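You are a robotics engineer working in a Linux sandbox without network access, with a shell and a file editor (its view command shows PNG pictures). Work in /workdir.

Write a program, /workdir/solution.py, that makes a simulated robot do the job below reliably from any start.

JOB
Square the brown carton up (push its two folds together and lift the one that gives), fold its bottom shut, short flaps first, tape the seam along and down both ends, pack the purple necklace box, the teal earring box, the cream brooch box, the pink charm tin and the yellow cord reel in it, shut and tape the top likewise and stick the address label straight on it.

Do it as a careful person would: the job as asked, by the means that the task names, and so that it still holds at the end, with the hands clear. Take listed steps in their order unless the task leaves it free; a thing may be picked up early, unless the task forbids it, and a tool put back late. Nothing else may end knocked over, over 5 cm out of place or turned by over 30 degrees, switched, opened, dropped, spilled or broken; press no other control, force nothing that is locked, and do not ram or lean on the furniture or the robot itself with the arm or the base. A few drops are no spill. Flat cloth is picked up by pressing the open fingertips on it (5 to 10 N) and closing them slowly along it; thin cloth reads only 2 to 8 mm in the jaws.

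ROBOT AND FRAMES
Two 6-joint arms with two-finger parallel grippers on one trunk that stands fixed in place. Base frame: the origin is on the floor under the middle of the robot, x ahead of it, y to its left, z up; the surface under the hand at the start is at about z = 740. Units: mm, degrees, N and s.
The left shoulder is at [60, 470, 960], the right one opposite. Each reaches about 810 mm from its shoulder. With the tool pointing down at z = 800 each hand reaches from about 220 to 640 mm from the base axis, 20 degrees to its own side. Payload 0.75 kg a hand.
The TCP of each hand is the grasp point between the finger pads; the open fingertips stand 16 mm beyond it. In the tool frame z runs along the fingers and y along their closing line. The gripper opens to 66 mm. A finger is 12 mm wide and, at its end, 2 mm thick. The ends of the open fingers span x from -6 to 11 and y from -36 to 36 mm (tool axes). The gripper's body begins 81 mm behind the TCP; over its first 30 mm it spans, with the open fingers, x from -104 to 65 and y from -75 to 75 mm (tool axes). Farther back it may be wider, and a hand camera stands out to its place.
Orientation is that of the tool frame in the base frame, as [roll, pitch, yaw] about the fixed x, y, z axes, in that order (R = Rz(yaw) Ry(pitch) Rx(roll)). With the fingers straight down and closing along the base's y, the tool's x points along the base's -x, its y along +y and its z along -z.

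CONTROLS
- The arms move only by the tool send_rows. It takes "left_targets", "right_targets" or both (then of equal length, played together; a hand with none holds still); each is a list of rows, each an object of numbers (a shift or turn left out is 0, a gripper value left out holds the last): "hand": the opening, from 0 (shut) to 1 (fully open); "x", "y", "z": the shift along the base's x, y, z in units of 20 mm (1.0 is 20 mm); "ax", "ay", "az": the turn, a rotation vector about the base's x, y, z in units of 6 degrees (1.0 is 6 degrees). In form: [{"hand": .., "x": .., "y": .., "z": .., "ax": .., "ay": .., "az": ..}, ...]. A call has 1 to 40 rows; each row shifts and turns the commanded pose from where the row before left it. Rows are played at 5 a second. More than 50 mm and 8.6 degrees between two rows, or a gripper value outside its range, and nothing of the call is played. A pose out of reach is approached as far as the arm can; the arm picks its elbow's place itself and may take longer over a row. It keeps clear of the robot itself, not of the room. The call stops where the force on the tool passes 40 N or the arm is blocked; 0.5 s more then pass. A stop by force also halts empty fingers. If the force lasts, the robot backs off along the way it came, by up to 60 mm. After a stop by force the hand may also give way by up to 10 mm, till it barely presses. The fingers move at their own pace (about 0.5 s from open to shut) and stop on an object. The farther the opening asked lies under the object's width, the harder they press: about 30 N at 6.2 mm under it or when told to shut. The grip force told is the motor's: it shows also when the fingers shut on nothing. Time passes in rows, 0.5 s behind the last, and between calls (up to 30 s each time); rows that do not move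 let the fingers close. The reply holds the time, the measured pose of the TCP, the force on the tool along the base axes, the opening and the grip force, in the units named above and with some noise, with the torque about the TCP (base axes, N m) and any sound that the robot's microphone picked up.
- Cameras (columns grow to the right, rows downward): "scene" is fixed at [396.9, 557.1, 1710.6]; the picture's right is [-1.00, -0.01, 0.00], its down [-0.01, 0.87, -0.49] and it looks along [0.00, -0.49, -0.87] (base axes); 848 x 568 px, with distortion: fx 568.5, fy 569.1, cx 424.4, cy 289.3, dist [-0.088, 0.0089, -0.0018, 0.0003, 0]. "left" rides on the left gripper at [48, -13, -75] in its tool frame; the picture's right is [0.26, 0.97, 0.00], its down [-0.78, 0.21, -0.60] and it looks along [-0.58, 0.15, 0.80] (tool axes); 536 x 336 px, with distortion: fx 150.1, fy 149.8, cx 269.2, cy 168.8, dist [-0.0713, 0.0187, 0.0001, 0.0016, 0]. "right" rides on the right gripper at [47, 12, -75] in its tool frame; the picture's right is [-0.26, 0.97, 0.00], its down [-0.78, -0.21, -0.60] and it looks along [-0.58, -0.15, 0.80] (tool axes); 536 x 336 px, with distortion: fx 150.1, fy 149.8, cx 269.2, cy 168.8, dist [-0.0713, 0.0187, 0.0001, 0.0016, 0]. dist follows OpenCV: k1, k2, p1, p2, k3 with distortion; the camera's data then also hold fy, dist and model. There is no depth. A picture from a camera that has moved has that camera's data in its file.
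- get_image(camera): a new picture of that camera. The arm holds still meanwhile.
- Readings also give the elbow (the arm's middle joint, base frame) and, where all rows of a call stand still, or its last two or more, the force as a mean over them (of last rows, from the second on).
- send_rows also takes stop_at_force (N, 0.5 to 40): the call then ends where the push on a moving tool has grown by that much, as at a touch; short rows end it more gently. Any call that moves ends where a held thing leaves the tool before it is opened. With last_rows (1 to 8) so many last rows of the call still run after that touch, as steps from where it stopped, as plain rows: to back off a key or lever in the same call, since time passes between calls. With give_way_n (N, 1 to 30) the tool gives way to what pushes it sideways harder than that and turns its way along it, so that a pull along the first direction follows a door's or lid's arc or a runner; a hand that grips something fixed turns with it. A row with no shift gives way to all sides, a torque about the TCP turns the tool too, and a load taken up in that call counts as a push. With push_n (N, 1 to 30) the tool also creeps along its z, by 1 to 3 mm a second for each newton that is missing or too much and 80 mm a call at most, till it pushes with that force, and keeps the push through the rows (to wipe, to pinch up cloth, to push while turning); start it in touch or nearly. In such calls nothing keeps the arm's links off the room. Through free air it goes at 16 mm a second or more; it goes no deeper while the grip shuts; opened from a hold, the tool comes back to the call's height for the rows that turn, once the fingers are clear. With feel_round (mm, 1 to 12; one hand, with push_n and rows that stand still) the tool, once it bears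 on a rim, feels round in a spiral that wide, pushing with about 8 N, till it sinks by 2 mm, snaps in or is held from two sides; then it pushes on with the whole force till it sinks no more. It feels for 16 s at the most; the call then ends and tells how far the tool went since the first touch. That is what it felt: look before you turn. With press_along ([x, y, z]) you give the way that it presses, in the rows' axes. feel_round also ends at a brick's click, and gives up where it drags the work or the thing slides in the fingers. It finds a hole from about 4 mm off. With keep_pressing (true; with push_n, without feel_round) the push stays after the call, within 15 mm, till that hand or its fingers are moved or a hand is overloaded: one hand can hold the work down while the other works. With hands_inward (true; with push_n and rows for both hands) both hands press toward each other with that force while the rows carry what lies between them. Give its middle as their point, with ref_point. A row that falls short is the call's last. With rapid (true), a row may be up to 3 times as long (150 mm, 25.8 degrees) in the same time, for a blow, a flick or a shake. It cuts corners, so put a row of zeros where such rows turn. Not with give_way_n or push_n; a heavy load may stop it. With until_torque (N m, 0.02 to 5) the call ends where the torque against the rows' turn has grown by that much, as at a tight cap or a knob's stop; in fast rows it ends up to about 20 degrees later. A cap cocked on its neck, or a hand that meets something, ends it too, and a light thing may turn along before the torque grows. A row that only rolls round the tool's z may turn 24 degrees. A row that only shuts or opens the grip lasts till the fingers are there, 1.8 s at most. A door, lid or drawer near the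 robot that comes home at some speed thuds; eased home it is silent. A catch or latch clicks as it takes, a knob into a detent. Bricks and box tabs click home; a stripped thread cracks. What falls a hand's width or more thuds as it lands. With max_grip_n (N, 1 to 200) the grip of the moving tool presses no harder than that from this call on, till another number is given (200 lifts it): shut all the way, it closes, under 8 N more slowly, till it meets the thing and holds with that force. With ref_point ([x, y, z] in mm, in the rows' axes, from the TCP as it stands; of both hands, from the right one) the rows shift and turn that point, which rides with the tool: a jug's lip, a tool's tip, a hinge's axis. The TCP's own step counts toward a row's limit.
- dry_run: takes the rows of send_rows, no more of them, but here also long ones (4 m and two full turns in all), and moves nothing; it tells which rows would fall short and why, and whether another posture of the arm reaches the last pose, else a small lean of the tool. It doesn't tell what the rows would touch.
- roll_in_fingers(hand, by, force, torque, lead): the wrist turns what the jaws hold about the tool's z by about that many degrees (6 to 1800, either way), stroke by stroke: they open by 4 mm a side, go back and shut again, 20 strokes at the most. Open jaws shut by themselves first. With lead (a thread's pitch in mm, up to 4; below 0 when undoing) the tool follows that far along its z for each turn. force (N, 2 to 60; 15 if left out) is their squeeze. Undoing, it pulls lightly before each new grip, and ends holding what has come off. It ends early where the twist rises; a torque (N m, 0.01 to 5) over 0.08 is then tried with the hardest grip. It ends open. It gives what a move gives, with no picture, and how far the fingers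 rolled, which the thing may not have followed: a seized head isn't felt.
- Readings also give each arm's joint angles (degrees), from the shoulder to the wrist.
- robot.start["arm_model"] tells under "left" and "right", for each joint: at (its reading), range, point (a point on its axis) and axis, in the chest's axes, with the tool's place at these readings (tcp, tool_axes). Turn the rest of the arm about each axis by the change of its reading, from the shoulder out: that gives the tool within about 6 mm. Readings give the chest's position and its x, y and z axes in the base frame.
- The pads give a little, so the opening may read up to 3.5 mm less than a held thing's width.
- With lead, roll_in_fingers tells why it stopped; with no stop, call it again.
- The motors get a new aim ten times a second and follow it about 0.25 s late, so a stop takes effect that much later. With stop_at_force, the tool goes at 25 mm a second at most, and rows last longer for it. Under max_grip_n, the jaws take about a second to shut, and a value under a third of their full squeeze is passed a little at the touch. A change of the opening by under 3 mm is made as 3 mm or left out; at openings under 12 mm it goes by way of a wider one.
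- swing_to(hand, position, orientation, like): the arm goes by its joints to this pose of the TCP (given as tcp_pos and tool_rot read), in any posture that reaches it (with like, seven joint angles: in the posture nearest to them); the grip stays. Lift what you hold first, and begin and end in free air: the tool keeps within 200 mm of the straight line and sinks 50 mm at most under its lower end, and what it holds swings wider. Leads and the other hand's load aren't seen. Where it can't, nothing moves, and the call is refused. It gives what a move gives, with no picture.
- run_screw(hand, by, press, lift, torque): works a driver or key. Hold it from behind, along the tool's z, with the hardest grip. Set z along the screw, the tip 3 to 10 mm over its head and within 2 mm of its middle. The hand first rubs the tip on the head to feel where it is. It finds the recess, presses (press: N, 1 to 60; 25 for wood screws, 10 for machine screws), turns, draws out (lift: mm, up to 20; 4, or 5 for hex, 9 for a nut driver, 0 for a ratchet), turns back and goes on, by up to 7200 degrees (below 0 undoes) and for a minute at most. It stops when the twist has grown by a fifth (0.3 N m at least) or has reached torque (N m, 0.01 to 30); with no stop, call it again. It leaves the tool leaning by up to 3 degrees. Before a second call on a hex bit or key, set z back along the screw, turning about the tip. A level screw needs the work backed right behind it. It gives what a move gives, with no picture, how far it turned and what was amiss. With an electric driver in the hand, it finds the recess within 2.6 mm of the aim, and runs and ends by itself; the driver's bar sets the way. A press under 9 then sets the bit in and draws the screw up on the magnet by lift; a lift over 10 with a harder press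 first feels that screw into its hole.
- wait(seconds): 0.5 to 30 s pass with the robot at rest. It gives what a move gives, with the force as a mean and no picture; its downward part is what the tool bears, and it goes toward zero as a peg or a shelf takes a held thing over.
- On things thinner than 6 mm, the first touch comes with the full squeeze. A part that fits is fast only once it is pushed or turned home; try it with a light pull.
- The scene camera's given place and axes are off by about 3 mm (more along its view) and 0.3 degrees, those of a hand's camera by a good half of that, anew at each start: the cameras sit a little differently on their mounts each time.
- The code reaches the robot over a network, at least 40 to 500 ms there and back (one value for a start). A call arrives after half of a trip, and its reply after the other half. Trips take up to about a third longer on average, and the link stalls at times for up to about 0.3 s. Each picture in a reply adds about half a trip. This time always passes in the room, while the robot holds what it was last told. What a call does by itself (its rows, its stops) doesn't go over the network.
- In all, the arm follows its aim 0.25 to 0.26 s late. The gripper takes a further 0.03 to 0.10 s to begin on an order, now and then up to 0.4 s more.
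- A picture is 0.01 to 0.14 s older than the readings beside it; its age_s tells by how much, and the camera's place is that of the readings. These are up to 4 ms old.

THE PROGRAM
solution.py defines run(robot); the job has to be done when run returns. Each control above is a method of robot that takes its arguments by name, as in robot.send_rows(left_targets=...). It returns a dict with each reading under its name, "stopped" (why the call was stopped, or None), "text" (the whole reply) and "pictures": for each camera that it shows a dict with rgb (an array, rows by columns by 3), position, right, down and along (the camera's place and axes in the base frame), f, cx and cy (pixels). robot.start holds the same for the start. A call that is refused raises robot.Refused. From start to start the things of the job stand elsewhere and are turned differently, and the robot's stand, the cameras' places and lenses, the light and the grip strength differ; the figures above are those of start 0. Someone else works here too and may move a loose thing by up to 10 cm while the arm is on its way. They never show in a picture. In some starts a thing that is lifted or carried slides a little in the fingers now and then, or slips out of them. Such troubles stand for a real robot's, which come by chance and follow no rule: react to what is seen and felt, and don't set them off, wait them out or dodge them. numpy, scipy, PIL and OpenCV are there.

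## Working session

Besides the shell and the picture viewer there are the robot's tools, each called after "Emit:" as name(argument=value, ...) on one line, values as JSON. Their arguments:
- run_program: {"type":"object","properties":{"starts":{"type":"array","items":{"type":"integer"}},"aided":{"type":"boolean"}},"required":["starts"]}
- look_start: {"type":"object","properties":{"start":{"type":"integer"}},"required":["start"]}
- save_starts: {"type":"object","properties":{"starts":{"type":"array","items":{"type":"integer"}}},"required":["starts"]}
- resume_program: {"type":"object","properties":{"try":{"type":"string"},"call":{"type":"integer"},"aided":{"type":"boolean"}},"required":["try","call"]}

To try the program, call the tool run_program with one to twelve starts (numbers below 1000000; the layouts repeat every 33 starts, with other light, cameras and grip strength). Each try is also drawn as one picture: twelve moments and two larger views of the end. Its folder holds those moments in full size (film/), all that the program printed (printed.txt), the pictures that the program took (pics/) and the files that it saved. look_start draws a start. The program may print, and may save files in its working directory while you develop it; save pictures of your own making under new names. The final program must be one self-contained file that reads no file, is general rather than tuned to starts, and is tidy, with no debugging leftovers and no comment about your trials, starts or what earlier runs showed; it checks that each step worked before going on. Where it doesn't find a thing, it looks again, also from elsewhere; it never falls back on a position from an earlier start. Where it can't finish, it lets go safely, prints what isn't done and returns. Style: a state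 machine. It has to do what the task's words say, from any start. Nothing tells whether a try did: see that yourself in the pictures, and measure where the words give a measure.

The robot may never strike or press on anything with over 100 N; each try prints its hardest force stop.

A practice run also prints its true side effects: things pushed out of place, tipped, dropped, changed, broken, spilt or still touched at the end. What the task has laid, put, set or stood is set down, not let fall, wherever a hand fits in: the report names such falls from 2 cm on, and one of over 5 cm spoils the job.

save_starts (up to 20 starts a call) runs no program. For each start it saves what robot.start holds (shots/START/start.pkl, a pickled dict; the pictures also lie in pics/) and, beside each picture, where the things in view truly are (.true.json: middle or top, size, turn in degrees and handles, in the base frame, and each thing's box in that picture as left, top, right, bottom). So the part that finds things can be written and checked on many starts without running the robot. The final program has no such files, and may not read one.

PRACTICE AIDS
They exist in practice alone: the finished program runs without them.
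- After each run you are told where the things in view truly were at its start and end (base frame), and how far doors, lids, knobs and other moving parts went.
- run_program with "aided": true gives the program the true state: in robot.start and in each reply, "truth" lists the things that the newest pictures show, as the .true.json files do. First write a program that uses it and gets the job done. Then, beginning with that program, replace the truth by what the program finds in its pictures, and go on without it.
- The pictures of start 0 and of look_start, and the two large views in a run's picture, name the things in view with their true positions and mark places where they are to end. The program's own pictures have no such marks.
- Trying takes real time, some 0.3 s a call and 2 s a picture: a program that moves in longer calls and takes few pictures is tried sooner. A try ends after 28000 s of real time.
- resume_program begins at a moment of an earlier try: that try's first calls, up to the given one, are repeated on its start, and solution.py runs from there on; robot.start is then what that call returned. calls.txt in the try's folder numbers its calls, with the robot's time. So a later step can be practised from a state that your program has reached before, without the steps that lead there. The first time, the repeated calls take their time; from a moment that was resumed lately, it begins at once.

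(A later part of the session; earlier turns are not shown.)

```bash
cd /workdir; cat src/geom.py src/arms.py
```

```text
import math
import numpy as np
import cv2
from scipy.spatial.transform import Rotation

X, Y, Z = np.eye(3)


def vec(*a):
    return np.array(a, float)


def unit(v):
    v = np.asarray(v, float)
    return v / np.linalg.norm(v)


def sind(a):
    return math.sin(math.radians(a))


def cosd(a):
    return math.cos(math.radians(a))


def wrap(a, period=360.0):
    return (a + period / 2) % period - period / 2


def heading(v):
    return math.degrees(math.atan2(v[1], v[0]))


def from_rotvec(v):
    """Rotation matrix of a rotation vector given in degrees."""
    return cv2.Rodrigues(np.radians(np.asarray(v, float)))[0]


def to_rotvec(R):
    return np.degrees(Rotation.from_matrix(R).as_rotvec())


def rot(axis, deg):
    return from_rotvec(unit(axis) * deg)


def pose(p=(0, 0, 0), R=None):
    T = np.eye(4)
    T[:3, 3] = p
    if R is not None:
        T[:3, :3] = R
    return T


def inv(T):
    return pose(-T[:3, :3].T @ T[:3, 3], T[:3, :3].T)


def apply(T, p):
    return np.asarray(p, float) @ T[:3, :3].T + T[:3, 3]


def shifted(T, d):
    return pose(T[:3, 3] + d, T[:3, :3])


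def turn_about(point, axis, deg):
    """The motion that turns space about a line."""
    R = rot(axis, deg)
    point = np.asarray(point, float)
    return pose(point - R @ point, R)


def aim(z, x=None, y=None):
    """Tool axes with the fingers along z and the tool's x (or y) as near as can be to the one given."""
    z = unit(z)
    if y is None:
        y = unit(np.cross(z, x))
    else:
        y = unit(np.asarray(y, float) - z * np.dot(y, z))
    return np.column_stack([np.cross(y, z), y, z])


def gap(A, B):
    """Distance and angle between two poses."""
    return np.linalg.norm(B[:3, 3] - A[:3, 3]), np.linalg.norm(to_rotvec(B[:3, :3] @ A[:3, :3].T))


def blend(A, B, s):
    R = from_rotvec(s * to_rotvec(B[:3, :3] @ A[:3, :3].T)) @ A[:3, :3]
    return pose(A[:3, 3] + s * (B[:3, 3] - A[:3, 3]), R)


# ---------------------------------------------------------------- arm kinematics

SIDE = {"left": 1.0, "right": -1.0}
JOINT_LO = vec(-175, -104, 2, -175, -105, -175)
JOINT_HI = vec(175, 70, 178, 175, 126, 175)
UPPER, FORE, HAND = math.hypot(60, 300), 300.0, 200.0
UPPER_LEAN = math.degrees(math.atan2(60, 300))
TOOL_AT_ZERO = np.array([[0, 0, 1], [0, 1, 0], [-1, 0, 0]], float)


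def shoulder(side):
    return vec(60, 470 * SIDE[side], 960)


def forward(side, q):
    """Tool pose, elbow and wrist for six joint angles."""
    m = -SIDE[side]
    R = rot(Z, m * q[0]) @ rot(Y, q[1])
    elbow = shoulder(side) + R @ vec(60, 0, 300)
    R = R @ rot(Y, q[2] - 90)
    wrist = elbow + FORE * R[:, 0]
    R = R @ rot(X, m * q[3]) @ rot(Y, q[4]) @ rot(X, m * q[5])
    return pose(wrist + HAND * R[:, 0], R @ TOOL_AT_ZERO), elbow, wrist


def inverse(side, T):
    """The elbow-up joint solutions for a tool pose (one for each wrist posture)."""
    m = -SIDE[side]
    w = T[:3, 3] - HAND * T[:3, 2] - shoulder(side)
    d = np.linalg.norm(w)
    if not 60 < d < UPPER + FORE:
        return []
    yaw = heading(w)
    lift = math.degrees(math.acos((UPPER ** 2 + d * d - FORE ** 2) / (2 * UPPER * d)))
    inner = math.degrees(math.acos((UPPER ** 2 + FORE ** 2 - d * d) / (2 * UPPER * FORE)))
    q1 = 90 - math.degrees(math.asin(w[2] / d)) - lift - UPPER_LEAN
    q2 = 180 - inner + UPPER_LEAN
    M = (rot(Z, yaw) @ rot(Y, q1 + q2 - 90)).T @ T[:3, :3] @ TOOL_AT_ZERO.T
    b = math.degrees(math.acos(np.clip(M[0, 0], -1, 1)))
    a = math.degrees(math.atan2(M[1, 0], -M[2, 0]))
    c = math.degrees(math.atan2(M[0, 1], M[0, 2]))
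    return [vec(m * yaw, q1, q2, m * a, b, m * c), vec(m * yaw, q1, q2, wrap(m * a + 180), -b, wrap(m * c + 180))]


def jacobian(side, q):
    """Tool twist (mm, degrees) for one degree of each joint."""
    m = -SIDE[side]
    T, elbow, wrist = forward(side, q)
    pitch = rot(Z, m * q[0]) @ Y
    fore = unit(wrist - elbow)
    axes = [m * Z, pitch, pitch, m * fore, rot(fore, m * q[3]) @ pitch, m * T[:3, 2]]
    points = [shoulder(side), shoulder(side), elbow, wrist, wrist, wrist]
    return np.array([np.r_[np.radians(np.cross(a, T[:3, 3] - p)), a] for a, p in zip(axes, points)]).T
from geom import *

# ---------------------------------------------------------------- arms

FRICTION = vec(0.15, 0.42, 0.05, 0.15, 0.22, 0.2)      # degrees by which a moving joint trails its aim
LOAD_FRICTION = vec(0, 0.09, 0.13, 0, 0, 0)            # and per N m of its load
SAG = vec(0, 0.16, 0.12, 0.45, 0.3, 0)                 # degrees per N m of gravity
GIVE = vec(0.355, 0.16, 0.12, 0.55, 0.3, 3.0)           # degrees per N m that the tool puts on its work
OPEN = 66.0


class Trouble(Exception):
    """A step did not work."""


def gravity(side, q):
    """Rough torque (N m) that the arm's own weight puts on each joint."""
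    T, elbow, wrist = forward(side, q)
    axes = jacobian(side, q)[3:].T
    s = shoulder(side)
    masses = [((s + elbow) / 2, 0.8, 1), ((elbow + wrist) / 2, 0.9, 2), (wrist + T[:3, 2] * 90 - T[:3, 0] * 15, 0.9, 5)]
    return np.array([sum(axes[j] @ np.cross((c - p) / 1000, -9.81 * m * Z) for c, m, last in masses if j <= last)
                     for j, p in enumerate([s, s, elbow, wrist, wrist, wrist])])


class Arm:
    """One arm: turns true poses of the tool into commands, and its readings into true poses."""

    weight = 0.0

    def __init__(self, side, reply):
        self.side = side
        self.offsets = np.zeros(6)
        self.mount = np.eye(4)
        self.read(reply)
        self.opening = OPEN
        self.drift = np.zeros(6)
        self.push = np.zeros(3)
        self.command = forward(side, self.q - SAG * gravity(side, self.q))[0]
        self.aimed = self.q.copy()
        self.lost = False

    def read(self, reply):
        s = self.side
        self.raw = pose(reply[s + "_tcp_pos"], Rotation.from_euler("xyz", reply[s + "_tool_rot"], degrees=True).as_matrix())
        self.q = np.delete(np.array(reply[s + "_joint angles"], float), 2)
        self.force = np.array(reply.get(s + "_mean force", reply[s + "_force"]), float)
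        self.torque = np.array(reply[s + "_torque"], float)
        self.jaws = reply[s + "_finger_gap"]
        self.squeeze = reply[s + "_gripper_force"]

    def true(self, q):
        return forward(self.side, q + self.offsets)[0] @ self.mount

    @property
    def at(self):
        """Where the tool truly is."""
        return self.true(self.q) @ inv(forward(self.side, self.q)[0]) @ self.raw

    @property
    def goal(self):
        """Where the tool was last sent."""
        return self.true(self.aimed)

    def solve(self, T, near=None):
        """Joint readings that put the tool at a true pose; None if it is out of reach."""
        near = self.aimed if near is None else near
        found = [q - self.offsets for q in inverse(self.side, T @ inv(self.mount))]
        if not found:
            return None
        q = found[0]
        return q if np.all(q > JOINT_LO + [1, 1, 12, 1, 1, 1]) and np.all(q < JOINT_HI - 1.5) else None

    def plan(self, run, lag=1.0):
        """Commands for a run of joint readings and pushes, with friction and sag allowed for."""
        out, last, drift = [], self.aimed, self.drift
        for q, push in run:
            drift = np.clip(drift + (q - last) / 0.2, -1, 1)
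            g = gravity(self.side, q)
            lead = lag * drift * (FRICTION + LOAD_FRICTION * np.abs(g)) - SAG * g
            lead += GIVE * np.degrees((push + self.weight * Z) @ jacobian(self.side, q)[:3]) / 1000
            out.append((forward(self.side, q + lead)[0], q, drift, push))
            last = q
        return out

    def halted(self, way, reason):
        """A touch leaves the command on its way, as far as the tool got; other stops make it the measured pose."""
        if "measured one" in reason:
            self.command = self.raw.copy()
        else:
            fine = [blend(A, B, s) for A, B in zip(way, way[1:]) for s in np.linspace(0, 1, 8)]
            lead = way[0][:3, 3] - forward(self.side, self.aimed)[0][:3, 3]
            ahead = unit(way[-1][:3, 3] - way[0][:3, 3] + 1e-9)
            here = shifted(self.raw, lead - ahead * (lead @ ahead))
            self.command = min(fine, key=lambda T: np.dot(gap(T, here), (1, 0.5)))
        self.aimed = self.q.copy()
        self.push = np.zeros(3)
        self.lost = True

    def resync(self):
        """In free air, what the tool is off its aim tells how far the robot's command has strayed."""
        aimed = forward(self.side, self.aimed)[0]
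        self.command = pose(self.command[:3, 3] + self.raw[:3, 3] - aimed[:3, 3],
                            self.command[:3, :3] @ aimed[:3, :3].T @ self.raw[:3, :3])
        self.aimed = self.q.copy()
        self.lost = False


class Hands:
    """Moves one or both arms along true poses."""

    def __init__(self, robot):
        self.robot = robot
        self.reply = robot.start
        self.arm = {side: Arm(side, robot.start) for side in SIDE}

    def call(self, name, **arguments):
        reply = getattr(self.robot, name)(**arguments)
        if "t" in reply:
            self.reply = reply
            for arm in self.arm.values():
                arm.read(reply)
        return reply

    def play(self, joints, jaws, lag=1.0, **options):
        """Plays runs of joint readings. Gives the reason if the robot stopped."""
        plans = {s: self.arm[s].plan(run, lag) for s, run in joints.items()}
        steps = {s: [] for s in plans}
        last = {s: self.arm[s].command for s in plans}
        for i in range(len(next(iter(plans.values())))):
            n = max(max(d / 48, a / 8.4) for d, a in (gap(last[s], plans[s][i][0]) for s in plans))
            n = max(1, math.ceil(n))
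            for s in plans:
                steps[s] += [(blend(last[s], plans[s][i][0], (k + 1) / n),) + plans[s][i][1:] for k in range(n)]
                last[s] = plans[s][i][0]
        for s, opening in jaws.items():
            self.arm[s].opening = opening
        count = len(next(iter(steps.values())))
        size = math.ceil(count / math.ceil(count / 40))
        for i in range(0, count, size):
            ways = {s: [self.arm[s].command] + [step[0] for step in steps[s][i:i + size]] for s in steps}
            rows = {s + "_targets": [self.row(A, B, jaws.get(s)) for A, B in zip(w, w[1:])] for s, w in ways.items()}
            reply = self.call("send_rows", **rows, **options)
            for s in steps:
                arm = self.arm[s]
                if reply["stopped"]:
                    arm.halted(ways[s], reply["stopped"])
                else:
                    arm.command, arm.aimed, arm.drift, arm.push = steps[s][i:i + size][-1]
                    arm.lost |= "push_n" in options or "give_way_n" in options
            if reply["stopped"]:
                return reply["stopped"]
        return None

    @staticmethod
    def row(A, B, opening):
        shift = (B[:3, 3] - A[:3, 3]) / 20
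        turn = to_rotvec(B[:3, :3] @ A[:3, :3].T) / 6
        row = dict(zip(("x", "y", "z", "ax", "ay", "az"), (round(float(v), 5) for v in (*shift, *turn))))
        if opening is not None:
            row["hand"] = float(np.clip(opening / OPEN, 0, 1))
        return row

    def move(self, left=None, right=None, step=25.0, turn=7.0, jaws=None, rest=1, push=None, least=1, **options):
        """Takes the tools straight through true poses, at so many mm and degrees a row."""
        jaws = jaws or {}
        ways = {s: w if isinstance(w, list) else [w] for s, w in (("left", left), ("right", right)) if w is not None}
        here = {s: self.arm[s].goal for s in SIDE if s in {*ways, *jaws, *(push or ())}}
        joints = {s: [self.arm[s].aimed] for s in here}
        for i in range(max([len(w) for w in ways.values()], default=0)):
            there = {s: ways[s][min(i, len(ways[s]) - 1)] if s in ways else here[s] for s in here}
            n = max(least, math.ceil(max(max(d / step, a / turn) for d, a in (gap(here[s], there[s]) for s in here)) - 1e-6))
            for s in here:
                for k in range(n):
                    T = blend(here[s], there[s], (k + 1) / n)
                    q = self.arm[s].solve(T, joints[s][-1])
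                    if q is None:
                        raise Trouble(f"the {s} hand cannot reach {np.round(T[:3, 3])}")
                    joints[s].append(q)
            here = there
        runs = {}
        for s, run in joints.items():
            before = self.arm[s].push
            after = np.asarray((push or {}).get(s, before), float)
            run = run[1:] or run * least
            run = [(q, before + (after - before) * (k + 1) / len(run)) for k, q in enumerate(run)]
            runs[s] = run + run[-1:] * rest
        return self.play(runs, jaws, **options)

    def glide(self, left=None, right=None, step=40.0, jaws=None, rest=1, **options):
        """Takes the arms through true poses by the shortest way of their joints."""
        ways = {s: w if isinstance(w, list) else [w] for s, w in (("left", left), ("right", right)) if w is not None}
        joints = {s: [self.arm[s].aimed] for s in ways}
        for i in range(max(len(w) for w in ways.values())):
            legs = {}
            for s, way in ways.items():
                T = way[min(i, len(way) - 1)]
                legs[s] = joints[s][-1], T if T.ndim == 1 else self.arm[s].solve(T)
                if legs[s][1] is None:
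                    raise Trouble(f"the {s} hand cannot reach {np.round(T[:3, 3])}")
            n = max(1, math.ceil(max(max(gap(*(forward(s, q)[0] for q in leg))[0] / step, np.abs(leg[1] - leg[0]).max() * 5.5 / step)
                                     for s, leg in legs.items())))
            for s, (a, b) in legs.items():
                joints[s] += [a + (b - a) * (k + 1) / n for k in range(n)]
        return self.play({s: [(q, np.zeros(3)) for q in run[1:] + run[-1:] * rest] for s, run in joints.items()}, jaws or {}, **options)

    def grip(self, left=None, right=None, rest=3, **options):
        jaws = {s: v for s, v in (("left", left), ("right", right)) if v is not None}
        return self.move(jaws=jaws, rest=rest, **options)

    def free(self, left=None, right=None, within=2.5, **options):
        """A move through free air that ends on the pose."""
        ways = {s: w if isinstance(w, list) else [w] for s, w in (("left", left), ("right", right)) if w is not None}
        for attempt in range(3):
            stopped = self.move(**ways, **options)
            if stopped:
                return stopped
            ways = {s: w[-1:] for s, w in ways.items() if gap(self.arm[s].at, w[-1])[0] > within or self.arm[s].lost}
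            if not ways or attempt == 2:
                return None
            for s in ways:
                self.arm[s].resync()
```

```bash
cd /workdir; cat src/bodies.py src/dev.py solution.py; cat runs/043_start0/printed.txt | tail -60
```

```text
from geom import *

# ---------------------------------------------------------------- shapes

TABLE = 740.0
CARD, LENGTH, WIDTH, FLAP = 3.5, 220.0, 150.0, 76.5
WALLS = ("front", "left", "back", "right")
SHORT, LONG = ("left", "right"), ("front", "back")
BOTTOM, TOP = -1, 1


class Box:
    """A block: its middle and axes, and its size."""

    def __init__(self, T, size, name=""):
        self.T, self.half, self.name = T, np.asarray(size, float) / 2, name

    def distance(self, P):
        d = np.abs((P - self.T[:3, 3]) @ self.T[:3, :3]) - self.half
        return np.linalg.norm(np.maximum(d, 0), axis=-1) + np.minimum(d.max(-1), 0)

    def corners(self):
        return apply(self.T, self.half * [[x, y, z] for x in (-1, 1) for y in (-1, 1) for z in (-1, 1)])

    def skin(self, step=15.0):
        axes = [np.linspace(-h, h, max(2, math.ceil(2 * h / step) + 1)) for h in self.half]
        P = np.stack(np.meshgrid(*axes), -1).reshape(-1, 3)
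        return apply(self.T, P[(np.abs(P) > self.half - 1e-6).any(1)])


def block(x, y, z, T=np.eye(4), name=""):
    """A box between limits along the axes of a frame."""
    limits = np.array([x, y, z], float)
    return Box(T @ pose(limits.mean(1)), limits[:, 1] - limits[:, 0], name)


class Carton:
    """The carton: x runs along it to the left wall, y to the back wall and z to its top."""

    def __init__(self, T, corner=2.0, flaps=None):
        self.T, self.corner = T, corner
        self.flaps = dict(flaps or {(end, wall): 0.0 for end in (BOTTOM, TOP) for wall in WALLS})

    def copy(self, T=None, corner=None):
        return Carton(self.T if T is None else T, self.corner if corner is None else corner, self.flaps)

    @staticmethod
    def span(wall):
        return (LENGTH, 101.0) if wall in LONG else (WIDTH, 94.0)

    def wall(self, wall):
        """The middle of a wall: y points out of the carton and z to its top."""
        across = vec(-cosd(self.corner), sind(self.corner), 0)
        sign = 1 if wall in ("left", "back") else -1
        out, middle = (Y, across * WIDTH / 2) if wall in LONG else (np.cross(across, Z), X * LENGTH / 2)
        return self.T @ pose(sign * (middle + out * CARD / 2), aim(Z, y=sign * out))

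    def flap(self, end, wall, angle=None):
        """The middle of a flap's crease: y points out of its outer face and z to its free edge."""
        angle = self.flaps[end, wall] if angle is None else angle
        return self.wall(wall) @ pose(end * Z * self.span(wall)[1] / 2, aim(end * Z, y=Y) @ rot(X, angle))

    def boxes(self):
        out = [Box(self.wall(w), (self.span(w)[0], CARD, self.span(w)[1]), f"{w} wall") for w in WALLS]
        return out + [Box(self.flap(e, w) @ pose(Z * FLAP / 2), (self.span(w)[0] - 2 * CARD, CARD, FLAP),
                          f"{w} {'top' if e == TOP else 'bottom'} flap") for e, w in self.flaps]


FINGER_SLICES = [(z, np.interp(z, (-72, -36, 16), (-27, -27, -4)), np.interp(z, (-72, -36, 16), (23, 23, 9)),
                  np.interp(z, (-72, -36, 16), (5, 3, 0)), np.interp(z, (-72, -36, 16), (26, 24, 2)))
                 for z in (16, 10, 4, -4, -12, -24, -36, -54, -72)]
FINGER = np.array([[x, y, z] for z, x0, x1, y0, y1 in FINGER_SLICES for x in np.linspace(x0, x1, 3) for y in (y0, y1)])
PALM = [block((-35, 25), (-75, 75), (-108, -72)), block((40, 60), (-23, 23), (-88, -65)),
        block((-40, 28), (-32, 32), (-165, -108)), block((-25, 25), (-35, 35), (-222, -165)),
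        block((-21, 21), (-22, 22), (-33, 0), pose((-82.5, 0, -102), rot(Y, 25))), block((-75, -35), (-22, 22), (-140, -105))]
PALM_POINTS = np.vstack([box.skin(18) for box in PALM])


def fingers(opening):
    return np.vstack([(FINGER + [0, opening / 2, 0]) * [1, s, 1] for s in (1, -1)])


def clearance(P, boxes):
    """How near a cloud of points comes to some boxes, and to which."""
    return min(((box.distance(P).min(), box.name) for box in boxes), default=(1e3, ""))
"""Development helpers: resumable state, truth, printing."""
import pickle, os, time, json, sys
from arms import *
from vision0 import *
np.set_printoptions(precision=1, suppress=True, linewidth=200)
CAL = {0: dict(left=([-0.5,-0.4,0.4,2.0,-0.6,0.8],[-2.2,-0.4,1.5,-0.6,-0.3,-2.2]), right=([-1.1,0,0.1,3.2,-1.2,0.5],[3.7,1.9,-1.5,-0.3,-0.8,1.2]))}
def key(r):
    return '/workdir/states/%s_%s_%s.pkl' % (r['t'], '_'.join(map(str, r['left_tcp_pos'])), '_'.join(map(str, r['right_tcp_pos'])))
def nearest(r):
    want = np.array([r['t'], *r['left_tcp_pos'], *r['right_tcp_pos']]); c = []
    for f in os.listdir('/workdir/states'):
        d = np.abs(np.array(f[:-4].split('_'), float) - want)
        if d[0] < 0.35 and d[1:].max() < 1.2: c.append((round(d[0], 1) + (d[1:].max() > 0.55), -os.path.getmtime('/workdir/states/' + f), f))
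    return '/workdir/states/' + min(c)[2]
class Bot(Hands):
    def __init__(s, robot):
        super().__init__(robot); s.mem = {}; s.n = 0; s.truth = {}
        if robot.start['t'] > 0:
            st = pickle.load(open(nearest(robot.start), 'rb')); s.arm = st['arm']; s.mem = st['mem']; s.n = st['n']
        else:
            for h, (o, m) in CAL[0].items():
                s.arm[h].offsets = np.array(o, float); s.arm[h].mount = pose(m[:3], from_rotvec(m[3:]))
        s.L = s.arm['left']; s.R = s.arm['right']
    def call(s, name, **kw):
        s.n += 1
        return super().call(name, **kw)
    def play(s, *a, **kw):
        r = super().play(*a, **kw)
        if r: print('STOP', r[:90])
        pickle.dump(dict(arm=s.arm, mem=s.mem, n=s.n), open(key(s.reply), 'wb'))
        s.last = s.n
        return r
    def pic(s, cam, name=None):
        r = s.call('get_image', camera=cam); p = r['pictures'][cam]
        s.truth = {t['name']: t for t in r.get('truth', [])}
        if name:
            cv2.imwrite(name + '.png', p['rgb'][..., ::-1])
            pickle.dump(dict(pic=p, truth=r.get('truth'), r={k: v for k, v in s.reply.items() if k != 'pictures'}, arm=s.arm), open(name + '.pkl', 'wb'))
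        return p
    def show(s, tag='', hands='lr'):
        out = f'[{s.n}] {tag}'
        for h in SIDE:
            if h[0] not in hands: continue
            a = s.arm[h]; T = a.at; G = a.goal
            f = lambda v: ','.join('%.0f' % x for x in v)
            out += f' | {h[0].upper()} p={f(T[:3,3])} e={f(T[:3,3]-G[:3,3])} r={f(to_rotvec(T[:3,:3]@G[:3,:3].T))} F={f(a.force)} j={a.jaws:.0f}'
        print(out)
        snd = [l for l in s.reply['text'].split('\n') if not l.startswith(('left_', 'right_', 'chest', 't:', 'stops so', 'stopped')) and 'allow a turn' not in l]
        if snd: print('   ', snd)
    def look(s, name=None, cams=('scene',), things=()):
        for c in cams: s.pic(c, name and name + '_' + c[0])
        out = []
        for k, t in s.truth.items():
            if k == 'brown carton': out.insert(0, f"body {np.int32(t['centre'])} yaw {t['yaw']} tilt {t['tilt']}")
            elif 'carton' in k and 'now' in t and (abs(t['now'])>0.5 and 'back wall' not in k):
                out.append(''.join(w[0] for w in k[13:].split()[:2]) + f"={t['now']:g}")
            elif any(n in k for n in things): out.append(str({a: b for a, b in t.items() if a not in ('size',)}))
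        print('   ', name, ' '.join(out))
def tip(p, R): return pose(p - 16 * R[:, 2], R)
def place(local, p, R): return pose(np.asarray(p, float) - R @ np.asarray(local, float), R)
ROLLER = vec(141.5, -50, 0)
def gun_pose(p, n, t, a):
    R = np.column_stack([cosd(a) * n - sind(a) * t, sind(a) * n + cosd(a) * t, np.cross(n, t)])
    return place(ROLLER, p, R)
def gun_truth(b):
    t = b.truth.get('red tape gun')
    return t and {k: v for k, v in t.items() if k not in ('name', 'size', 'box')}
CAMS = dict(left=([48, -13, -75], [[0.26, 0.97, 0], [-0.78, 0.21, -0.6], [-0.58, 0.15, 0.8]]), right=([47, 12, -75], [[-0.26, 0.97, 0], [-0.78, -0.21, -0.6], [-0.58, -0.15, 0.8]]))
def camat(h, p, target, up=-X, low=20):
    """tool pose with the camera at p, the target `low` degrees above the picture's middle"""
    u, _, vt = np.linalg.svd(np.column_stack(CAMS[h][1])); C = u @ vt @ rot(X, low)
    a = unit(target - p); d = unit(-up + a * (up @ a)); W = np.column_stack([np.cross(d, a), d, a])
    return place(CAMS[h][0], p, W @ C.T)
from scipy.optimize import least_squares
def gun_true(b, prior):
    t = b.truth.get('red tape gun')
    if not t: return None
    c = np.array(t['centre']); h = np.array(t['handles'][0]) - c
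    def res(v):
        R = from_rotvec(v) @ prior[:3, :3]
        return np.r_[R @ vec(-93.2, -17, 0) - h, np.degrees(np.arccos(np.clip(R[2, 2], -1, 1))) - t['tilt'], wrap(heading(R[:, 0]) - t['yaw']) * np.hypot(*R[:2, 0]), v * 0.05]
    return pose(c, from_rotvec(least_squares(res, vec(.1, .1, .1)).x) @ prior[:3, :3])
def regrasp(b, keep=True):
    g = b.mem['grasp']; G = gun_true(b, b.R.at @ inv(g))
    if G is None: print('   no gun'); return
    d = inv(b.R.at @ inv(g)) @ G
    print('   gun off', to_rotvec(d[:3, :3]), 'roller', apply(G, ROLLER), 'axis', (G[:3, 2] * 57.3))
    if keep: b.mem['grasp'] = inv(G) @ b.R.at
from bodies import *
def carton_true(b, guess=None):
    """fit the carton model to the truth of the last pictures"""
    c = (guess or b.mem['carton']).copy(); T0 = c.T; obs = []
    for k, t in b.truth.items():
        if not k.startswith('brown carton') or 'inside' in k: continue
        w = k.split()[2:]
        if not w: obs.append(('wall', 'front', t))
        elif w[1] == 'wall':
            obs.append(('wall', w[0], t)); c.corner = t['now'] if w[0] != 'back' else 180 - t['now']
        else:
            e = TOP if w[1] == 'top' else BOTTOM; c.flaps[e, w[0]] = t['now']; obs.append((e, w[0], t))
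    if not obs: return c
    def res(v):
        c.T = pose(T0[:3, 3] + v[:3], from_rotvec(v[3:]) @ T0[:3, :3]); r = [v * 0.003]
        for e, w, t in obs:
            if e == 'wall': r.append(c.wall(w)[:3, 3] - t['centre'])
            else:
                F = c.flap(e, w); r += [F[:3, 3] - t['pivot'], apply(F, Z * FLAP / 2) - t['centre'], 60 * np.cross(F[:3, 0], t['axis'])]
        return np.concatenate(r)
    s = least_squares(res, np.ones(6) * 0.01); r = res(s.x); c.err = np.abs(r[6:]).max(); b.mem['carton'] = c
    return c
def see(b, name=None, cams=('scene',), quiet=False):
    seen = {}
    for cam in cams: b.pic(cam, name and name + '_' + cam[0]); seen.update(b.truth)
    b.truth = seen; b.mem.setdefault('things', {}).update({k: v for k, v in seen.items() if not k.startswith('brown')})
    if 'carton' not in b.mem:
        t = seen['brown carton']; A = rot(Z, t['yaw'] + 180) @ X; b.mem['carton'] = Carton(pose(t['centre'], np.column_stack([A, Z, np.cross(A, Z)])))
    c = carton_true(b); f = lambda v, m='%.0f': ','.join(m % x for x in v)
    if not quiet: print(f'    {name} c={f(c.T[:3,3])} x={f(c.T[:3,0],"%.2f")} z={f(c.T[:3,2],"%.2f")} th={c.corner:.1f} B={f([c.flaps[BOTTOM,w] for w in WALLS])} T={f([c.flaps[TOP,w] for w in WALLS])} err={getattr(c,"err",0):.1f}')
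    return c
def flap_grip(c,end,wall,pitch,depth,up=0):
    """tool pose on a short flap of the lying tube; the D405 up"""
    F=c.flap(end,wall); l=F[:3,2]; t=F[:3,0]*np.sign(F[2,0])
    z=-l*cosd(pitch)-t*sind(pitch)
    return pose(apply(F,Z*(FLAP-depth))+t*up,aim(z,x=-t))
import sys; sys.path.insert(0,'/workdir/src')
from dev import *
def run(robot):
    b=Bot(robot); c=see(b,'s')
    o=c.T[:3,3].copy(); top=918.3; far=o[0]+113.5
    Rh=aim(-Z*cosd(25)+X*sind(25),x=X); hold=lambda x,z: tip(vec(x,o[1],z),Rh)
    b.glide(left=hold(o[0]-60,1000),jaws=dict(left=66)); b.move(left=hold(o[0]-60,top),step=8); b.move(push=dict(left=-Z*20),least=3); b.show('hold','l'); c=see(b,'hold')
    P=lambda x,z,a: gun_pose(vec(x,o[1],z),Z,-X,a)@b.mem['grasp']
    b.move(right=[gun_pose(vec(560,-200,980),Z,-X,120)@b.mem['grasp'],P(far+40,950,170)],step=12,turn=4); b.show('there','r'); see(b,'there'); regrasp(b)
    b.free(right=P(far+30,top-50,170),step=12); see(b,'low'); regrasp(b); print(b.R.q)
    b.move(right=P(far+12,top-50,170),step=4); b.move(push=dict(right=-X*6),least=3); b.show('touch'); see(b,'touch',('scene','right')); regrasp(b,0)
    b.move(right=P(far+12,top-4,170),step=5); b.show('up'); see(b,'up',('scene','right')); regrasp(b,0)
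    for k in (30,60,90):
        b.move(right=P(far+12*cosd(k),top+12*sind(k),170),push=dict(right=-X*6*cosd(k)-Z*10*sind(k)),least=2,rest=0)
    b.move(right=P(far-30,top+12,170),step=5); b.show('on'); see(b,'on',('scene','right','left')); regrasp(b,0)
    b.move(right=P(far-80,top+12,175),step=5); b.show('on2'); see(b,'on2',('scene','right','left')); regrasp(b,0)
    print([t for k,t in b.truth.items() if 'tape' in k and 'gun' not in k])
    s c=374,-42,866 x=-1.00,0.00,-0.00 z=0.00,0.00,-1.00 th=87.4 B=46,90,44,90 T=0,0,0,-0 err=0.7
[154] hold | L p=307,-45,934 e=-1,-3,1 r=-0,-0,-0 F=2,-10,20 j=65
    hold c=374,-42,866 x=-1.00,0.00,0.00 z=-0.00,-0.00,-1.00 th=87.4 B=90,90,90,90 T=0,0,0,-0 err=0.8
[157] there | R p=529,-42,1138 e=0,1,-1 r=0,1,-0 F=-20,-12,-7 j=22
    there c=374,-42,866 x=-1.00,-0.00,0.00 z=-0.00,-0.00,-1.00 th=87.4 B=90,90,90,90 T=0,0,0,-0 err=0.7
   gun off [ 0.6  3.9 -0.6] roller [520.3 -28.7 947.9] axis [ -0.3 -57.2  -3.9]
    low c=374,-42,866 x=-1.00,0.00,0.00 z=-0.00,-0.00,-1.00 th=87.5 B=90,90,90,90 T=0,0,0,-0 err=0.7
   gun off [-0.   0.1  0.8] roller [520.8 -44.2 865.7] axis [  0.1 -57.3   0.1]
[27.3 38.2 70.2 92.2 65.7 59.4]
[164] touch | L p=307,-45,934 e=-1,-3,1 r=-0,-0,0 F=3,-9,20 j=65 | R p=503,-40,1056 e=-2,2,-3 r=-0,-1,0 F=20,9,-10 j=22
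    touch c=374,-42,866 x=-1.00,0.00,0.00 z=-0.00,-0.00,-1.00 th=87.5 B=90,90,90,90 T=0,0,0,-0 err=0.7
   gun off [-0.6 -0.4 -0.6] roller [500.4 -42.6 865.7] axis [  0.7 -57.3   0.9]
[167] up | L p=307,-45,934 e=-1,-3,1 r=-0,-0,0 F=4,-9,20 j=65 | R p=500,-37,1105 e=-4,4,-0 r=0,-2,1 F=11,4,-11 j=22
    up c=374,-42,866 x=-1.00,0.00,0.00 z=-0.00,-0.00,-1.00 th=87.5 B=90,90,90,90 T=0,0,0,-0 err=0.7
   gun off [-0.8 -0.  -0.9] roller [499.9 -38.  915.4] axis [  1.8 -57.3   0.1]
[173] on | L p=307,-45,934 e=-1,-3,1 r=-0,-0,0 F=2,-9,20 j=65 | R p=473,-48,1104 e=11,-6,-17 r=-2,-2,-1 F=23,9,-6 j=23
    on c=374,-42,866 x=-1.00,0.00,0.00 z=-0.00,-0.00,-1.00 th=87.5 B=90,90,90,90 T=0,0,0,-0 err=0.7
   gun off [-0.1  0.9  7.6] roller [502.4 -52.  914. ] axis [ -0.6 -57.3   1.1]
[177] on2 | L p=307,-45,934 e=-1,-3,1 r=-0,-0,1 F=4,-12,21 j=65 | R p=437,-48,1117 e=8,-7,-3 r=-1,-4,-1 F=18,8,-2 j=27
    ['heard: rip']
    on2 c=374,-42,866 x=-1.00,0.00,0.00 z=-0.00,0.00,-1.00 th=87.7 B=90,90,90,90 T=0,0,0,-0 err=0.7
   gun off [-0.6  0.9 12.8] roller [466.7 -45.  931. ] axis [ -0.  -57.3  -0. ]
[]
```

```bash
cd /workdir
ls runs/043_start0 start0/pics; cat mont.py; cat src/vision0.py src/camtools.py; cat shots/0/pics/000_scene.true.json | head -c 5000
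```

```text
runs/043_start0:
calls.txt
film
film.png
hold_s.pkl
hold_s.png
low_s.pkl
low_s.png
on2_l.pkl
on2_l.png
on2_r.pkl
on2_r.png
on2_s.pkl
on2_s.png
on_l.pkl
on_l.png
on_r.pkl
on_r.png
on_s.pkl
on_s.png
pics
printed.txt
s_s.pkl
s_s.png
solution.py
there_s.pkl
there_s.png
touch_r.pkl
touch_r.png
touch_s.pkl
touch_s.png
up_r.pkl
up_r.png
up_s.pkl
up_s.png

start0/pics:
000_left.json
000_left.png
000_right.json
000_right.png
000_scene.json
000_scene.png
#!/usr/bin/env python3
"""mont.py out cols scale file[:x0,y0,x1,y1] ..."""
import sys, cv2, numpy as np, os
out, cols, sc = sys.argv[1], int(sys.argv[2]), float(sys.argv[3])
ims=[]
for f in sys.argv[4:]:
    crop=None
    if ':' in f: f,c=f.split(':'); crop=list(map(int,c.split(',')))
    im=cv2.imread(f)
    if im is None: print('missing',f); continue
    if crop: im=im[crop[1]:crop[3],crop[0]:crop[2]]
    im=cv2.resize(im,None,fx=sc,fy=sc,interpolation=cv2.INTER_CUBIC if sc>=1 else cv2.INTER_AREA)
    cv2.putText(im,os.path.basename(f)[:-4],(4,14),0,0.5,(0,255,255),1)
    ims.append(im)
h=max(i.shape[0] for i in ims); w=max(i.shape[1] for i in ims)
rows=(len(ims)+cols-1)//cols
W=np.zeros((rows*h,cols*w,3),np.uint8)
for k,im in enumerate(ims): W[(k//cols)*h:(k//cols)*h+im.shape[0],(k%cols)*w:(k%cols)*w+im.shape[1]]=im
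cv2.imwrite('/workdir/v/'+out+'.png',W)
from geom import *

FINGER = np.array([[x, y, z] for z, xs, ys in ((16, (-4, 9), (0, 2)), (-36, (-27, 23), (3, 24)), (-75, (-27, 23), (5, 26)))
                   for x in xs for y in ys], float)


def finger_points(opening):
    return [(FINGER + [0, opening / 2, 0]) * [1, s, 1] for s in (1, -1)]


class View:
    """One picture with its lens, its place and the pixels that the robot hides."""

    def __init__(self, picture):
        self.rgb = np.ascontiguousarray(picture["rgb"], np.uint8)
        self.f = vec(picture["f"], picture.get("fy", picture["f"]))
        self.c = vec(picture["cx"], picture["cy"])
        self.dist = np.array(picture.get("dist", np.zeros(5)), float)
        u, _, vt = np.linalg.svd(np.column_stack([picture["right"], picture["down"], picture["along"]]))
        self.T = pose(picture["position"], u @ vt)
        self.h, self.w = self.rgb.shape[:2]
        self.free = np.ones((self.h, self.w), np.uint8)
        self.lab = cv2.GaussianBlur(cv2.cvtColor(self.rgb.astype(np.float32) / 255, cv2.COLOR_RGB2Lab), (0, 0), 0.6)

    def project(self, P, T=None):
        Q = apply(inv(self.T if T is None else T), P)
        z = np.maximum(Q[..., 2], 1.0)
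        x, y = Q[..., 0] / z, Q[..., 1] / z
        k1, k2, p1, p2, k3 = self.dist
        r = np.minimum(x * x + y * y, 5.0)
        g = 1 + r * (k1 + r * (k2 + r * k3))
        return np.stack([x * g + 2 * p1 * x * y + p2 * (r + 2 * x * x), y * g + p1 * (r + 2 * y * y) + 2 * p2 * x * y], -1) * self.f + self.c

    def rays(self, uv, T=None):
        K = np.array([[self.f[0], 0, self.c[0]], [0, self.f[1], self.c[1]], [0, 0, 1]])
        n = cv2.undistortPointsIter(np.asarray(uv, float).reshape(-1, 1, 2), K, self.dist, None, None, (3, 40, 1e-8))
        return np.column_stack([n.reshape(-1, 2), np.ones(len(n))]) @ (self.T if T is None else T)[:3, :3].T

    def on_level(self, uv, z):
        d = self.rays(uv)
        return self.T[:3, 3] + d * ((z - self.T[2, 3]) / d[:, 2])[:, None]

    def sees(self, uv, margin=3):
        u, v = np.round(np.clip(uv, -1e4, 1e4)).astype(int).T
        ok = (u >= margin) & (v >= margin) & (u < self.w - margin) & (v < self.h - margin)
        ok[ok] = self.free[v[ok], u[ok]] > 0
        return ok

    def sample(self, uv, image=None):
        uv = np.asarray(uv, np.float32)
        flat = uv.reshape(-1, uv.shape[-2], 2)
        out = cv2.remap(self.lab if image is None else image, flat[..., 0], flat[..., 1], cv2.INTER_LINEAR, borderMode=cv2.BORDER_REPLICATE)
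        return out.reshape(uv.shape[:-1] + out.shape[2:])

    def profiles(self, uv, normal, reach, step=0.5):
        """Colour gradient across each edge point, from -reach to reach pixels."""
        s = np.arange(-reach - 1, reach + 1 + step / 2, step)
        along = normal[:, ::-1] * [1, -1]
        line = uv[:, None] + normal[:, None] * s[None, :, None]
        colour = sum(self.sample(line + along[:, None] * k) for k in (-2, -1, 0, 1, 2)) / 5
        k = int(round(1 / step))
        return s[k:-k], (colour[:, 2 * k:] - colour[:, :-2 * k]) / 2
from geom import *
import pickle
def K(p): return np.array([[p['f'],0,p['cx']],[0,p.get('fy',p['f']),p['cy']],[0,0,1.]])
def campose(p):
    R=np.column_stack([p['right'],p['down'],p['along']]); u,_,vt=np.linalg.svd(R)
    return pose(p['position'],u@vt)
def project(p,P,T=None):
    T=campose(p) if T is None else T
    Q=apply(inv(T),np.asarray(P,float).reshape(-1,3))
    x=Q[:,0]/Q[:,2]; y=Q[:,1]/Q[:,2]; k1,k2,p1,p2,k3=p.get('dist',np.zeros(5))
    r=x*x+y*y; g=1+k1*r+k2*r*r+k3*r**3
    return np.column_stack([p['f']*(x*g+2*p1*x*y+p2*(r+2*x*x))+p['cx'],p.get('fy',p['f'])*(y*g+p1*(r+2*y*y)+2*p2*x*y)+p['cy']])
def ray(p,uv,T=None):
    T=campose(p) if T is None else T
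    n=cv2.undistortPointsIter(np.asarray(uv,float).reshape(-1,1,2),K(p),np.asarray(p['dist']),None,None,(3,50,1e-9)).reshape(-1,2)
    return np.column_stack([n,np.ones(len(n))])@T[:3,:3].T
def on_plane(p,uv,z,T=None):
    T=campose(p) if T is None else T
    d=ray(p,uv,T); return T[:3,3]+d*((z-T[2,3])/d[:,2])[:,None]
def ortho(p,F,xr,yr,s,grid=20,T=None):
    """view of the plane z=0 of frame F; image right = +x, up = +y"""
    xs=np.arange(xr[0],xr[1],1/s); ys=np.arange(yr[1],yr[0],-1/s)
    gx,gy=np.meshgrid(xs,ys); P=apply(F,np.stack([gx,gy,0*gx],-1).reshape(-1,3))
    uv=project(p,P,T).reshape(*gx.shape,2).astype(np.float32)
    im=cv2.remap(p['rgb'][...,::-1],uv[...,0],uv[...,1],cv2.INTER_CUBIC).copy()
    if grid:
        o=im.copy()
        for x in range(int(np.ceil(xr[0]/grid))*grid,xr[1],grid):
            u=int((x-xr[0])*s); cv2.line(o,(u,0),(u,o.shape[0]),(255,255,0),1); cv2.putText(im,str(x),(u+1,10),0,0.35,(255,0,0),1)
        for y in range(int(np.ceil(yr[0]/grid))*grid,yr[1],grid):
            u=int((yr[1]-y)*s); cv2.line(o,(0,u),(o.shape[1],u),(255,255,0),1); cv2.putText(im,str(y),(0,u-1),0,0.35,(255,0,0),1)
        im=cv2.addWeighted(im,0.75,o,0.25,0)
    return im
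def load(f): return pickle.load(open(f,'rb'))
{"time_s": 0.0, "things": [{"name": "brown carton", "centre": [484.0, 89.0, 742.0], "size": [220.0, 101.0, 4.0], "yaw": -87.0, "tilt": 0, "foot_top_z": [740.0, 743.0], "box": [350, 376, 407, 381]}, {"name": "purple necklace box", "centre": [355.0, 327.0, 765.0], "size": [125.0, 50.0, 28.0], "yaw": 92.0, "tilt": 0, "foot_top_z": [751.0, 779.0], "box": [432, 408, 466, 487]}, {"name": "teal earring box", "centre": [459.0, 288.0, 767.0], "size": [52.0, 46.0, 32.0], "yaw": 92.0, "tilt": 0, "foot_top_z": [751.0, 783.0], "box": [373, 406, 401, 440]}, {"name": "cream brooch box", "centre": [451.0, 381.0, 766.0], "size": [56.0, 50.0, 30.0], "yaw": 92.0, "tilt": 0, "foot_top_z": [751.0, 781.0], "box": [374, 461, 405, 498]}, {"name": "pink charm tin", "centre": [558.0, 296.0, 768.0], "size": [48.0, 48.0, 35.0], "yaw": 95.0, "tilt": 0, "foot_top_z": [751.0, 786.0], "box": [313, 411, 343, 444]}, {"name": "yellow cord reel", "centre": [551.0, 390.0, 769.0], "size": [46.0, 46.0, 36.0], "yaw": 95.0, "tilt": 0, "foot_top_z": [751.0, 787.0], "box": [312, 467, 344, 501]}, {"name": "address label", "centre": [405.0, -452.0, 815.0], "size": [76.0, 114.0, 0.0], "yaw": -93.0, "tilt": 0, "foot_top_z": [814.0, 816.0], "box": [397, 82, 449, 107]}, {"name": "brown carton back bottom flap", "centre": [402.0, -65.0, 751.0], "handles": [[374.0, -102.0, 751.0]], "moves": "turns", "axis": [0.04, -1.0, 0.0], "pivot": [440.0, -63.0, 751.0], "now": 0.0, "shut_open": [90.0, 0.0], "box": [402, 210, 443, 280]}, {"name": "brown carton back wall", "centre": [491.0, -61.0, 751.0], "moves": "turns", "axis": [-1.0, -0.04, 0.0], "pivot": [496.0, -171.0, 749.0], "now": 178.0, "shut_open": [90.0, 0.0], "box": [351, 209, 404, 305]}, {"name": "brown carton front bottom flap",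 "centre": [396.0, 85.0, 742.0], "handles": [[364.0, 119.0, 742.0]], "moves": "turns", "axis": [-0.04, 1.0, 0.0], "pivot": [434.0, 86.0, 742.0], "now": 0.0, "shut_open": [90.0, 0.0], "box": [406, 304, 448, 377]}, {"name": "brown carton left bottom flap", "centre": [398.0, 120.0, 748.0], "handles": [[369.0, 95.0, 749.0]], "moves": "turns", "axis": [0.04, -1.0, 0.03], "pivot": [436.0, 122.0, 748.0], "now": 0.0, "shut_open": [90.0, 0.0], "box": [403, 304, 446, 376]}, {"name": "brown carton back top flap", "centre": [580.0, -57.0, 751.0], "handles": [[610.0, -56.0, 751.0]], "moves": "turns", "axis": [-0.04, 1.0, 0.0], "pivot": [542.0, -59.0, 751.0], "now": 0.0, "shut_open": [90.0, 0.0], "box": [312, 213, 354, 304]}, {"name": "brown carton left wall", "centre": [483.0, 124.0, 748.0], "moves": "turns", "axis": [-1.0, -0.04, 0.0], "pivot": [486.0, 49.0, 749.0], "now": 2.0, "shut_open": [90.0, 0.0], "box": [352, 302, 405, 380]}, {"name": "red tape gun", "centre": [450.0, -293.0, 769.0], "size": [307.0, 125.0, 58.0], "yaw": -3.0, "tilt": 0, "foot_top_z": [740.0, 798.0], "handles": [[356.0, -305.0, 769.0]], "box": [333, 128, 472, 190]}, {"name": "grey project board", "centre": [460.0, 336.0, 745.0], "size": [190.0, 300.0, 11.0], "yaw": 95.0, "tilt": 0, "foot_top_z": [740.0, 751.0], "box": [294, 395, 482, 521]}, {"name": "brown carton front top flap", "centre": [573.0, 92.0, 742.0], "handles": [[603.0, 94.0, 742.0]], "moves": "turns", "axis": [0.04, -1.0, 0.0], "pivot": [535.0, 91.0, 742.0], "now": 0.0, "shut_open": [90.0, 0.0], "box": [308, 303, 352, 380]}]}
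```

View /workdir/start0/pics/000_scene.png

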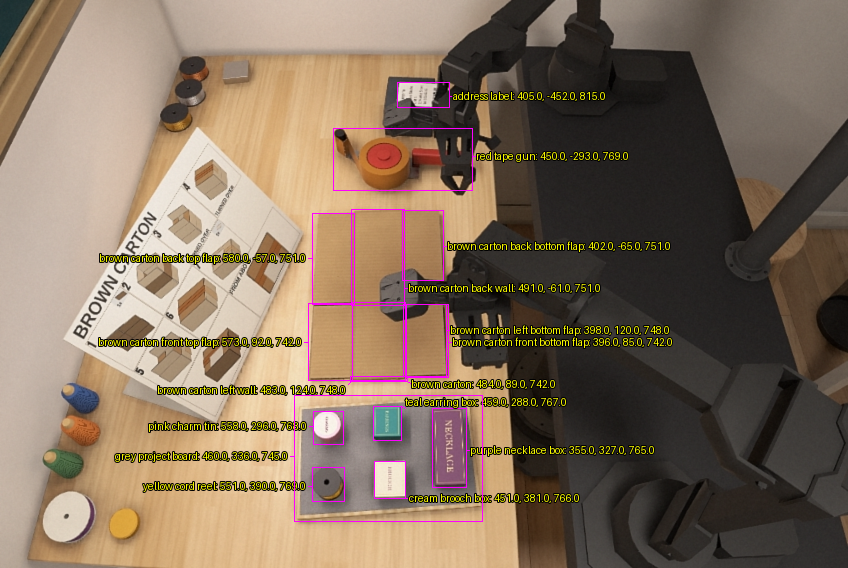

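```bash
cd /workdir; R=runs/043_start0; python3 mont.py m 2 3.5 $R/touch_s.png:270,150,450,290 $R/up_s.png:270,150,450,290 $R/on_s.png:270,150,450,290 $R/on2_s.png:270,150,450,290; ls $R/film
```

```text
00_183s.png
01_195s.png
02_220s.png
03_232s.png
04_241s.png
05_255s.png
06_266s.png
07_272s.png
08_276s.png
09_280s.png
10_291s.png
11_292s.png
```

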